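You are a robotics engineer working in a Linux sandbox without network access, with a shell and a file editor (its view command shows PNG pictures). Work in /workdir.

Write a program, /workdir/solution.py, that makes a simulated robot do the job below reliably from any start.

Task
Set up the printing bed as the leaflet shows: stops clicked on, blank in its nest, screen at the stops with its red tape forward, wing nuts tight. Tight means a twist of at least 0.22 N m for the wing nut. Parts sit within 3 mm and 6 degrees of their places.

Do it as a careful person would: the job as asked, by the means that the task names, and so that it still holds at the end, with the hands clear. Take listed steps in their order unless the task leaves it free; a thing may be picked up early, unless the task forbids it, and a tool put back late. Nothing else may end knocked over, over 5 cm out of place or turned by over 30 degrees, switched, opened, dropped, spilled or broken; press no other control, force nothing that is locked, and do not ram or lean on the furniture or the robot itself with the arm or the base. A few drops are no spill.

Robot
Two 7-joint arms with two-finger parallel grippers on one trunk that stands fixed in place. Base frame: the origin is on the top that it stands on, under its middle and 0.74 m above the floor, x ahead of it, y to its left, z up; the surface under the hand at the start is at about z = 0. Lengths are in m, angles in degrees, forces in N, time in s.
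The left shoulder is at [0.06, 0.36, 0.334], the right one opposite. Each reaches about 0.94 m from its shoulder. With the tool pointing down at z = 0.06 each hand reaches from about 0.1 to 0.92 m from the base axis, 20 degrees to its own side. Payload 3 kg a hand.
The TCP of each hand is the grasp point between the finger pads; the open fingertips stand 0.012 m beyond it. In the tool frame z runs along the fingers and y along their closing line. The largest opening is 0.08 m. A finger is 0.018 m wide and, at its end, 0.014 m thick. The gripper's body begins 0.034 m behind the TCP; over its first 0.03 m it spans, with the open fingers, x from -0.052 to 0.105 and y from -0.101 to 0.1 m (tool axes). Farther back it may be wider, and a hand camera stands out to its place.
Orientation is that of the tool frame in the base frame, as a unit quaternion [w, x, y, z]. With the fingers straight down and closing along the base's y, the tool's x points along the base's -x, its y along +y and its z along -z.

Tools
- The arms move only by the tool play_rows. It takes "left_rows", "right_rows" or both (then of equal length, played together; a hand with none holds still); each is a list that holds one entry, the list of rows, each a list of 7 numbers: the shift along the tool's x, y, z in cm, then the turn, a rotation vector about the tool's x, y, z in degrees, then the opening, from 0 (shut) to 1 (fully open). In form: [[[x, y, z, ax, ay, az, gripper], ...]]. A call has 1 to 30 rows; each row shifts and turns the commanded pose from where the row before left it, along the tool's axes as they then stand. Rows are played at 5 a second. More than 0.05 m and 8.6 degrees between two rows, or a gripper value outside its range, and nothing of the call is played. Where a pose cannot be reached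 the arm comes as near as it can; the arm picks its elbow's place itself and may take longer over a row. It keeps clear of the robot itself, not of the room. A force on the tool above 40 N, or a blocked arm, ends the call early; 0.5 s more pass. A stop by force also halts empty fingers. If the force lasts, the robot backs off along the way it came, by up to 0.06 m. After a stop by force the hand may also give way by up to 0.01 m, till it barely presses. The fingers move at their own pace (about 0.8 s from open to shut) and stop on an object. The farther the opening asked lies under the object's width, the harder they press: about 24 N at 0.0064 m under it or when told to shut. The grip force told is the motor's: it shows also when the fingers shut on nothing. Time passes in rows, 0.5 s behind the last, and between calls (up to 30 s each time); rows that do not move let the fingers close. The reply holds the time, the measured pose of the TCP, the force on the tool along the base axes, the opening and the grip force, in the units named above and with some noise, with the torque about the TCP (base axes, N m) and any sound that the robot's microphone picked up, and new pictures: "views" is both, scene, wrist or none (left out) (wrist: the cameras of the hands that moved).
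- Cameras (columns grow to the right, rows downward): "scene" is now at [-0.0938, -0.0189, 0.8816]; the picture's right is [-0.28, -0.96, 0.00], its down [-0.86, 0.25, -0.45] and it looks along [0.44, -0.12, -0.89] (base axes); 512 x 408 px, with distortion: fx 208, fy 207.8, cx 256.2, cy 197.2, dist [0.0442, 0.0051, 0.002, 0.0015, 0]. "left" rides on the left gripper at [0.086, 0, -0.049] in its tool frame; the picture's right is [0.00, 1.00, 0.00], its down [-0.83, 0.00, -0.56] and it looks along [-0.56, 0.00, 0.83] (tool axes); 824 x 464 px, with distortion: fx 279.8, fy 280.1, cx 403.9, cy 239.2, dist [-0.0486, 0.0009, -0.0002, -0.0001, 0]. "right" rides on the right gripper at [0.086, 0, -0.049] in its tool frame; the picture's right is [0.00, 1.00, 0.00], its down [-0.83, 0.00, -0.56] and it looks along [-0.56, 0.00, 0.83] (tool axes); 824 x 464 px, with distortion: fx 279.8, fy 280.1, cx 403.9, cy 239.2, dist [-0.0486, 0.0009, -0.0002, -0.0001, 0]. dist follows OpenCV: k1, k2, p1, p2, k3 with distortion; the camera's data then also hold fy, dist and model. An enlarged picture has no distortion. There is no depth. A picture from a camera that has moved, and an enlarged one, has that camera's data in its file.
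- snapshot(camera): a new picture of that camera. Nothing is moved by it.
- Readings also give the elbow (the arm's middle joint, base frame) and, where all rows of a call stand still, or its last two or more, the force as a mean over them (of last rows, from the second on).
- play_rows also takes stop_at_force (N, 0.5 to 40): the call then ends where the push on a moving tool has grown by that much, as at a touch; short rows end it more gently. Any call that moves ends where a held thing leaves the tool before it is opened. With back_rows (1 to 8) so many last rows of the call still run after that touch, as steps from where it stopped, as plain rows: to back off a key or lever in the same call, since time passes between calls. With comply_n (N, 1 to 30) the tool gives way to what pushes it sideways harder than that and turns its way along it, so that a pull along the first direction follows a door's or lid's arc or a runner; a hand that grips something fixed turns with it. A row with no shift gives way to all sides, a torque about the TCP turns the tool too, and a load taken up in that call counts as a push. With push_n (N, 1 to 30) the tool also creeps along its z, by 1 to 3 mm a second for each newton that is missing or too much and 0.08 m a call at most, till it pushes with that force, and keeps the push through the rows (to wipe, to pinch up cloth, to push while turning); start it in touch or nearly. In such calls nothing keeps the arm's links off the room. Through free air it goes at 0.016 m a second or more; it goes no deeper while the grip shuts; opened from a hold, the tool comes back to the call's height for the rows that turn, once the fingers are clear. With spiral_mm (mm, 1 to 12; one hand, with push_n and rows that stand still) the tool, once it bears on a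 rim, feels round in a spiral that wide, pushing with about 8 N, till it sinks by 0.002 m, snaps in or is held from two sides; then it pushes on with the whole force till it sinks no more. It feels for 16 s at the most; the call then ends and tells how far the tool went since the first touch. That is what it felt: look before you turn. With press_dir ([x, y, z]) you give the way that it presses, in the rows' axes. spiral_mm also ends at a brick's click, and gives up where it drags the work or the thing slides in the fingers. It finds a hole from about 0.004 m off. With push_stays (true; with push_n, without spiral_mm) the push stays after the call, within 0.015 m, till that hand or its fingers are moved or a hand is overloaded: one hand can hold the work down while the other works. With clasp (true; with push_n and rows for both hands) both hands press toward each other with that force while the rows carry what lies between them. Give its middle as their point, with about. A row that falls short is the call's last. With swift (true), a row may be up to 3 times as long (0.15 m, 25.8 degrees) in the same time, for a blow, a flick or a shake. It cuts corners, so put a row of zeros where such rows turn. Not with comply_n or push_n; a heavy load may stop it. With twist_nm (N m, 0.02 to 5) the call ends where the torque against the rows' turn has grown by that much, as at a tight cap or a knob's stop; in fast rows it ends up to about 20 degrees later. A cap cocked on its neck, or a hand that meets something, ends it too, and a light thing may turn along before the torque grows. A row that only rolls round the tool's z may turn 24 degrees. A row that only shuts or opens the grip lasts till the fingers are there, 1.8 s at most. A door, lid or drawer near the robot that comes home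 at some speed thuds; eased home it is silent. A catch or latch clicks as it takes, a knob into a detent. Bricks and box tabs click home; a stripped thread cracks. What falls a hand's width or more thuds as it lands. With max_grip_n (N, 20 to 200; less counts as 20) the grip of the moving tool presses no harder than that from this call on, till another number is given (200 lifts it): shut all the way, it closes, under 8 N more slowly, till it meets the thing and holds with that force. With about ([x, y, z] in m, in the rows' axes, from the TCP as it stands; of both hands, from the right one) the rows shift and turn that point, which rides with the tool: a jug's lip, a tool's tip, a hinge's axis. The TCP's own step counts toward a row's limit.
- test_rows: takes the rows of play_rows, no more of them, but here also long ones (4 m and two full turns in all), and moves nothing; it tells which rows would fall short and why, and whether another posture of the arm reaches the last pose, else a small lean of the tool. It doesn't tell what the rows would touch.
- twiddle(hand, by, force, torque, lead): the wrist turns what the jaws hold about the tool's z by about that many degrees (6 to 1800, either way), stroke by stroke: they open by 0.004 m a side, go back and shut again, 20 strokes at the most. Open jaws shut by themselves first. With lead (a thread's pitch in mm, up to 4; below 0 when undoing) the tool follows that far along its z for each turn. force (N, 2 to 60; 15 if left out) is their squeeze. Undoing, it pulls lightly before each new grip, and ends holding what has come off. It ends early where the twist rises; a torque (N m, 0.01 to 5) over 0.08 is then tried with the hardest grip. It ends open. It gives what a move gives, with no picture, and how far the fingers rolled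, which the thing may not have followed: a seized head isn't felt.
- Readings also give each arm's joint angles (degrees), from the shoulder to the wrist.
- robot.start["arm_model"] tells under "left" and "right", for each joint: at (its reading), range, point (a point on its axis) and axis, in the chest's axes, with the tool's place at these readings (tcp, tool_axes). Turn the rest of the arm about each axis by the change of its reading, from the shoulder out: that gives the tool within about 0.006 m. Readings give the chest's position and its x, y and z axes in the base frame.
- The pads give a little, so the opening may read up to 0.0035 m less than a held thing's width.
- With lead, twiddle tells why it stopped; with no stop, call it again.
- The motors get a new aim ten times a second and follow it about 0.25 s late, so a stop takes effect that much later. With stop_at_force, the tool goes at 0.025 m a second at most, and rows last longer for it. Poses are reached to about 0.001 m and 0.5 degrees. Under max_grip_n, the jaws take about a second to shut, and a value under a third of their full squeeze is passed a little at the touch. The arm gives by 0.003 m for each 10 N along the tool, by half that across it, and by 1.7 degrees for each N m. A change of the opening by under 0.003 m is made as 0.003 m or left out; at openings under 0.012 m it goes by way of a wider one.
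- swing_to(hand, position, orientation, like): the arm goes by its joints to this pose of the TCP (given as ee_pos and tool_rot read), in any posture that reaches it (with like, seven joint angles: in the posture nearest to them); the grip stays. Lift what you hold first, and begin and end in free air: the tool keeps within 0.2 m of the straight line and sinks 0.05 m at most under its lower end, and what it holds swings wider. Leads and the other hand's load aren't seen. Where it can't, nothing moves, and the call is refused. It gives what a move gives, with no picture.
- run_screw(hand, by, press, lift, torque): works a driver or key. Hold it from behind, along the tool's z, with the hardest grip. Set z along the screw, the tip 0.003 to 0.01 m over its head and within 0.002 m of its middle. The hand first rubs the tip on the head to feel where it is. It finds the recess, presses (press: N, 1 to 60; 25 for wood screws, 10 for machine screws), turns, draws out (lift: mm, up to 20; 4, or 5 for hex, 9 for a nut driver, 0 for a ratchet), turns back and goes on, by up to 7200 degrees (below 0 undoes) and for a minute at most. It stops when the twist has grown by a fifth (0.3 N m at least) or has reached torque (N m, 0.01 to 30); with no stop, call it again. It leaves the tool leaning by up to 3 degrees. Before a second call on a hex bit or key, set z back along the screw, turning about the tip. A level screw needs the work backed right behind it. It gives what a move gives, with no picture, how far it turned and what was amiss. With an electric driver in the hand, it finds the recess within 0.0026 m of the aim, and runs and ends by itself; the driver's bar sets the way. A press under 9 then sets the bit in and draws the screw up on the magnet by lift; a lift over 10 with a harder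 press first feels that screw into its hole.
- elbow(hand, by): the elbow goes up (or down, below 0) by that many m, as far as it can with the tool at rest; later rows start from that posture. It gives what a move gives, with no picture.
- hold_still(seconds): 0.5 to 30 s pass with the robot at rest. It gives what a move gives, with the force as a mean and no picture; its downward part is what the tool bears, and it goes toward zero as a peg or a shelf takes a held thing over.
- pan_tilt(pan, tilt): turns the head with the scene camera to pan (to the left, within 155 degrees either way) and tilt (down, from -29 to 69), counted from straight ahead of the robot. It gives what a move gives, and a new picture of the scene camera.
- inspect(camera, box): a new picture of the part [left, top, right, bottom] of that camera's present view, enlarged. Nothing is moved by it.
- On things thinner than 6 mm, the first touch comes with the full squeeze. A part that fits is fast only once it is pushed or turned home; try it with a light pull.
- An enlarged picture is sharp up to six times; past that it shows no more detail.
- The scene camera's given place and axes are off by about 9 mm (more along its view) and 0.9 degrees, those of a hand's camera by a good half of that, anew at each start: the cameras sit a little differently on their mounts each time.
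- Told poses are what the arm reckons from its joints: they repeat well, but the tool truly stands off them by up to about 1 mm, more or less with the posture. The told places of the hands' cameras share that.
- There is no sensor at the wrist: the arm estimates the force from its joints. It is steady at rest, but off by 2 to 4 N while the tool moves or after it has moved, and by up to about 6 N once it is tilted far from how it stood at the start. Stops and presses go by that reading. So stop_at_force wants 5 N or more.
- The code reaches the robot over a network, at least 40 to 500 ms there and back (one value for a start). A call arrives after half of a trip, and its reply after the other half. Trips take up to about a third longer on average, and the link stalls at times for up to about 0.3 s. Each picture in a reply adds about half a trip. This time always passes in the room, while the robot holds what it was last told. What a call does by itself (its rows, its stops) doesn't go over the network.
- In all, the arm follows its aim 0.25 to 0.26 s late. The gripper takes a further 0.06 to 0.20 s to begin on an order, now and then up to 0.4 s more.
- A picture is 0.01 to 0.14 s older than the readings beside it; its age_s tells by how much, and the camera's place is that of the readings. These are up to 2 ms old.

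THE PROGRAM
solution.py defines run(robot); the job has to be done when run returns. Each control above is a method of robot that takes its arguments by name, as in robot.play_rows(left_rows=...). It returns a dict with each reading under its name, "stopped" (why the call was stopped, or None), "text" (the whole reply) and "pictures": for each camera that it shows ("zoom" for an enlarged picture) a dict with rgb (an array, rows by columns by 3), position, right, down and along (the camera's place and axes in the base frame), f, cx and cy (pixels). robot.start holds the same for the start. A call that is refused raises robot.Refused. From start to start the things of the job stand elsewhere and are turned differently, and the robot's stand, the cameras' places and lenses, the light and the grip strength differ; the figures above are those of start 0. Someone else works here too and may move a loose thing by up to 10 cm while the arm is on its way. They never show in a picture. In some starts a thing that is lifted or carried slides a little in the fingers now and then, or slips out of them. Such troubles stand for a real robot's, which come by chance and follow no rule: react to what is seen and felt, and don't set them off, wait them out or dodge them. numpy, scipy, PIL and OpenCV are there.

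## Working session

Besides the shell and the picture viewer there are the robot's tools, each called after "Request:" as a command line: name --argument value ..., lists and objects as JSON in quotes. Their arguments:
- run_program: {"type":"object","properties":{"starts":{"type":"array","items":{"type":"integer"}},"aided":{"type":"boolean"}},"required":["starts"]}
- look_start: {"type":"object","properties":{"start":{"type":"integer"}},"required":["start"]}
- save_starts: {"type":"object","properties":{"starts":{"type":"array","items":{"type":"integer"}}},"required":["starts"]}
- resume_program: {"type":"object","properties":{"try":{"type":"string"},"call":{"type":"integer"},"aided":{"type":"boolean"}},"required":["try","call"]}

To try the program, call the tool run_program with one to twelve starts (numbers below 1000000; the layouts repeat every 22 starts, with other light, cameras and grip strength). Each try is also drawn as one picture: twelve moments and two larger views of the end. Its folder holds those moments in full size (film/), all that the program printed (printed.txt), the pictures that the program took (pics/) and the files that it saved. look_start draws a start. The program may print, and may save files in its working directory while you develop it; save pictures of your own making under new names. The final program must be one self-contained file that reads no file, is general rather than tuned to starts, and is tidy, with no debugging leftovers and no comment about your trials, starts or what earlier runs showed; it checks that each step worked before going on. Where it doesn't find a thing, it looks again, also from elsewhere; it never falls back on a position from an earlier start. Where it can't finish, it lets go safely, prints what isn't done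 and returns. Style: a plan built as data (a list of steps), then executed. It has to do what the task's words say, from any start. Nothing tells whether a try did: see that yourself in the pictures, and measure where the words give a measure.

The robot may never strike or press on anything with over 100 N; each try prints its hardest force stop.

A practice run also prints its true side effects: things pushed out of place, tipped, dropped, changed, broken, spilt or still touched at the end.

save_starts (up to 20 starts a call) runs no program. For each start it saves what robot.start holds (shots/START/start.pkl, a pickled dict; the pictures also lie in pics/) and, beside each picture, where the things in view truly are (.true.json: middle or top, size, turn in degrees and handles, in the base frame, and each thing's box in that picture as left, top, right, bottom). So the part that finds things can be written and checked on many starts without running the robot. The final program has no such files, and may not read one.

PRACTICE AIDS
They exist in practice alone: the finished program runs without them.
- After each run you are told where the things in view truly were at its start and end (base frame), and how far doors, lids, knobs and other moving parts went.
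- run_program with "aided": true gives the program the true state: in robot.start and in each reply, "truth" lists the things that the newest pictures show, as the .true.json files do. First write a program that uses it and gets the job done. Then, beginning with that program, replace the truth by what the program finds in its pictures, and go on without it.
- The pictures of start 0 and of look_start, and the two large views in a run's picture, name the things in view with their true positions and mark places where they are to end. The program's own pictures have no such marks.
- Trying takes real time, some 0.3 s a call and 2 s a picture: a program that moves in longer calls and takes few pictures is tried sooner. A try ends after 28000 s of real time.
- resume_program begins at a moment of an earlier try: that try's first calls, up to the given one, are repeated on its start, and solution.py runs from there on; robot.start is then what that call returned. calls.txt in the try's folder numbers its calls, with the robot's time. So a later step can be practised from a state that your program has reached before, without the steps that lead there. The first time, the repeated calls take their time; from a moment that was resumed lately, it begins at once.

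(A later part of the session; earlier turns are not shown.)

```bash
cd /workdir && cut -c1-170 runs/014_start0/printed.txt | head -40; ls runs/013_start0 | head -80; tail -3 runs/013_start0/calls.txt; cat dev/t_land.py | head -40
```

```text
costs [inf] [inf]
go right inf True [-105.  -79.   84.  158.   71.  126.  -13.]
wing nut 0.62 419 [ 0.   -0.36  0.23] [-0.52  0.    0.  ]
down |  | [ 299.3 -378.2   17. ] F [-2.  -0.6  1.5] T [-0.12 -0.12 -0.04] w 55.8 []
grip |  | [ 299.2 -377.4   16.7] F [-1.9 -1.1  1.2] T [ 0.07 -0.14 -0.03] w 35.2 []
up |  | [ 299.3 -377.7   76.4] F [-2.  -0.4 -1.7] T [ 0.27 -0.24  0.11] w 35.2 []
rest |  | [ 299.3 -377.7   76.2] F [-2.  -0.3 -1.3] T [ 0.29 -0.27  0.11] w 35.2 []
held 0.71 534 [-0.43  0.06 -0.66] [-0.1   0.01  0.04]
[0.4 1.4 inf 2.2 2.8 2.4 2.2 2.9 inf inf inf 1.5]
go right 0.37 False [-105.  -79.   84.  158.   71.  126.  -14.]
held 0.75 536 [ 0.28  0.04 -0.28] [-0.11 -0.08 -0.13]
down |  | [ 417.5 -421.5   31.4] F [-1.7 -0.9  1. ] T [ 0.05 -0.17  0.05] w 35.2 []
[ 414.36 -421.4    14.34] [  32.04    2.08 -175.96]
stands 0.5320491378453858 [ 415.06 -420.95    0.  ] [  0.     0.   179.62]
go right 0.83 True [ -9. -12.  -1. 163.  -0.  29.  -9.]
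stands 0.5900161400345925 [ 415.47 -421.25    0.  ] [  -0.     -0.   -179.01]
down |  | [ 416.1 -420.9   19.6] F [-0.8 -1.8  0.4] T [0.11 0.06 0.12] w 56.3 []
grip |  | [ 416.  -421.    19.5] F [-0.8 -1.6  0.4] T [0.09 0.06 0.11] w 35.2 []
[0.9 0.4 0.4 0.4 0.5 inf inf inf inf inf inf 3.2]
[  26.   -9.   -1.  156.    0.   33. -154.]
held 0.63 406 [ 0.88  0.34 -0.8 ] [-0.02  0.22 -0.19]
bed 0.59 759 [ 0.26 -0.65  0.3 ] [0.   0.   0.27]
err [-0.9  -0.71  0.7 ] [-0.1  -0.1  -0.17]
held 0.65 429 [ 0.04  0.04 -0.02] [ 0.08  0.03 -0.09]
bed 0.57 727 [ 0.63 -0.76  0.25] [0.   0.   0.29]
err [-0.23  0.29 -0.44] [-0.17 -0.14 -0.09]
goal [ 418.27 -189.09   93.04] [179.94  -0.39  -0.75]
array([[ 1.  , -0.  , -0.01,  0.42],
       [-0.  , -1.  , -0.  , -0.19],
       [-0.01,  0.  , -1.  ,  0.09],
       [ 0.  ,  0.  ,  0.  ,  1.  ]])
array([[ 1.  , -0.  , -0.01,  0.  ],
       [-0.  , -1.  ,  0.  ,  0.  ],
       [-0.01, -0.  , -1.  ,  0.02],
       [ 0.  ,  0.  ,  0.  ,  1.  ]])
in 1.7 |  | [ 418.3 -189.7   94.7] F [ 0.3 -1.2  1. ] T [0.19 0.05 0.15] w 35.2 []
in -0.4 |  | [ 418.4 -189.9   92.6] F [ 0.5 -1.1  1.1] T [-0.03  0.16  0.1 ] w 35.2 []
in -0.9 |  | [ 418.2 -189.4   92.1] F [ 2.8 -1.3  2. ] T [ 0.13 -0.1   0.14] w 35.2 []
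in -3.0 |  | [ 418.2 -189.    90. ] F [ 0.9 -1.3  1. ] T [0.28 0.12 0.17] w 35.2 []
in -5.0 |  | [ 418.3 -189.2   88. ] F [ 0.7 -1.3  0.9] T [0.1  0.15 0.18] w 35.2 []
calls.txt
film
film.png
o001_pick.jpg
o002_held.jpg
o003_placed.jpg
o004_pick.jpg
o005_held.jpg
o006_placed.jpg
o007_pick.jpg
o008_held.jpg
o009_placed.jpg
o010_pick.jpg
o011_held.jpg
o012_held.jpg
o013_placed.jpg
o014_pick.jpg
o015_held.jpg
o016_held.jpg
o017_placed.jpg
o018_pick.jpg
o019_held.jpg
o020_held.jpg
o021_placed.jpg
o022_pick.jpg
o023_held.jpg
o024_held.jpg
o025_placed.jpg
pics
printed.txt
solution.py
199 245.5 s play_rows
200 245.6 s inspect
201 247.1 s play_rows
exec(open('/workdir/dev/load.py').read())
KN={'printing bed':BEDS,'register stop':STOPS,'sign blank':BLANKS,'printing screen':SCREENS,'clamp strap':STRAPS,'wing nut':NUTS}
def true_thing(t):
    k=KN[t['name']]; x,y=t['centre'][:2]
    if k is BEDS: return Thing(k,k.lies[0],flat(x,y,t['yaw'])@shift(y=-0.012))
    if k is NUTS: return Thing(k,k.lies[1],flat(x,y,t['yaw']-90))
    return Thing(k,k.lies[0],flat(x,y,t['yaw'],0.012*(k is BLANKS)))
def world(n,S):
    T=things_of(S); rb=Fake(n); arms={k:Arm(rb,k) for k in ('left','right')}
    things=[true_thing(t) for t in T if t['name'] in KN]
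    views=[arms[a].view(p) for a,p,_,_ in S]
    return arms,things,Land(views,[(t.kind.shape,t.pose) for t in things]),T
if __name__=='__main__':
  ims=[]
  for n,S in surveys().items():
    arms,things,land,T=world(n,S)
    im=np.zeros((*land.height.shape,3),np.uint8); im[...,1]=np.clip(land.bare*1500,0,200)+(land.bare>0)*40; im[...,2]=np.clip(land.height*800,0,255)
    im[...,0]=(land.walls.distance(land.points+[0,0,.1])<0)*160
    im=cv2.resize(im[::-1,::-1],None,fx=2,fy=2,interpolation=cv2.INTER_NEAREST); cv2.putText(im,str(n),(5,20),0,0.6,(255,255,255)); ims.append(im)
    lf=[t for t in T if t['name']=='printing leaflet'][0]; p=flat(*lf['centre'][:2],lf['yaw'])
    pts=moved(p,[[x,-0.0965+0.193*k,0.265*k] for x in (-.21,0,.21) for k in (0,.25,.5,.75,1)])
    print(n,[np.round(s.corners.min(0)[:2],2) for s in land.walls.solids][::2],land.walls.solids[1].corners.max(0)[1].round(2),(land.gaps(pts[None])[0]*1000).round())
  sheet(ims,3)
```

```bash
cd /workdir && python3 - <<'E'
import pickle,collections,re,glob,json
d=pickle.load(open('runs/009_start0/reach.pkl','rb'))
print(type(d),len(d))
c=collections.Counter()
for e in (d if isinstance(d,list) else d.values()):
    t=[x for x in e if isinstance(x,str) and len(x)>10]
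    c[re.sub(r'[-\d.]+','#',t[0])[:260] if t else None]+=1
for k,v in c.most_common(12): print(v,k)
E
grep -h "wooden block" -r runs/013_start0/ --include=*.txt | head -3; cat runs/015_start0/printed.txt | cut -c1-200 | head -30
```

```text
<class 'list'> 160
34 right hand would fall short: row # (row #: the arm would meet the robot's body; short by # m and # degrees; no clear posture reaches the last pose from here)
31 left hand would fall short: row # (row #: the arm would meet the robot's body; short by # m and # degrees; no clear posture reaches the last pose from here)
21 left hand would fall short: row # (row #: the arm would meet the robot's body; short by # m and # degrees; no clear posture reaches the last pose from here; it does with the tool turned by [#, #, #] degrees about the base axes)
21 every row is in reach
15 right hand would fall short: row # (row #: the arm would meet the robot's body; short by # m and # degrees; no clear posture reaches the last pose from here; it does with the tool turned by [#, #, #] degrees about the base axes)
10 left hand would fall short: row # (row #: the arm would meet the other arm; short by # m and # degrees; no clear posture reaches the last pose from here)
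8 left hand would fall short: row # (row #: the arm is stretched; short by # m and # degrees; no clear posture reaches the last pose from here)
6 right hand would fall short: row # (row #: the arm would meet the robot's body; short by # m and # degrees; another posture of the arm reaches the last pose)
4 right hand would fall short: row # (row #: joint # at its end (# is at the shoulder); short by # m and # degrees; another posture of the arm reaches the last pose)
3 right hand would fall short: row # (row #: joint #, # at its end (# is at the shoulder); short by # m and # degrees; no clear posture reaches the last pose from here; it does with the tool turned by [#, #, #] degrees about the base axes)
2 right hand would fall short: row # (row #: joint #, # at its end (# is at the shoulder); short by # m and # degrees; no clear posture reaches the last pose from here)
2 left hand would fall short: row # (row #: the arm would meet the robot's body; short by # m and # degrees; another posture of the arm reaches the last pose)
in -2.7 |  | [ 418.1 -189.1   90.3] F [-4.7 -2.1 12.9] T [ 0.19 -0.14  0.19] w 35.5 []
turn -6.9 |  | [ 419.3 -189.5   86.1] F [ 3.2  0.3 -1. ] T [0.01 0.06 0.13] w 35.5 []
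turn -7.0 |  | [ 418.4 -189.3   86. ] F [ 4.3 -0.8 -1.5] T [0.1  0.02 0.08] w 35.5 []
360.3
tw -6.7 |  | [ 419.1 -189.4   86.3] F [ 1.1 -1.8 -1.2] T [0.17 0.03 0.1 ] w 54.1 ['fingers rolled: 720.0', 'strokes: 6']
[([0.202, -0.206, 0.008], -52.0, 90), ([0.419, -0.189, 0.073], -90.0, 0)]
414.9
tw -7.2 |  | [ 419.2 -189.5   85.8] F [-0.8 -1.8 -0.2] T [ 0.34 -0.14  0.09] w 54.1 ['fingers rolled: 720.0', 'strokes: 6']
[([0.202, -0.206, 0.008], -52.0, 90), ([0.418, -0.19, 0.071], -89.0, 0)]
469.4
tw -8.3 |  | [ 417.7 -189.8   84.7] F [-0.8 -2.  -0.2] T [0.13 0.12 0.15] w 54.1 ['fingers rolled: 720.0', 'strokes: 6']
[([0.202, -0.206, 0.008], -52.0, 90), ([0.417, -0.19, 0.069], -89.0, 0)]
495.4
tw -8.8 | the twist at the wrist rose to the torque asked for | [ 417.6 -189.9   84.2] F [-1.  -1.9  0.5] T [ 0.06 -0.19  0.01] w 54.1 ['fingers rolled: 124.0', 'strokes: 4']
[([0.202, -0.206, 0.008], -52.0, 90), ([0.417, -0.19, 0.068], 123.0, 0)]
508.3
tw -9.1 | the twist at the wrist rose to the torque asked for | [ 417.9 -189.8   83.9] F [-1.5 -0.1  1.1] T [ 0.08 -0.12 -0.11] w 54.1 ['fingers rolled: 2.0', 'strokes: 2']
[([0.202, -0.206, 0.008], -52.0, 90), ([0.417, -0.19, 0.068], 114.0, 0)]
```

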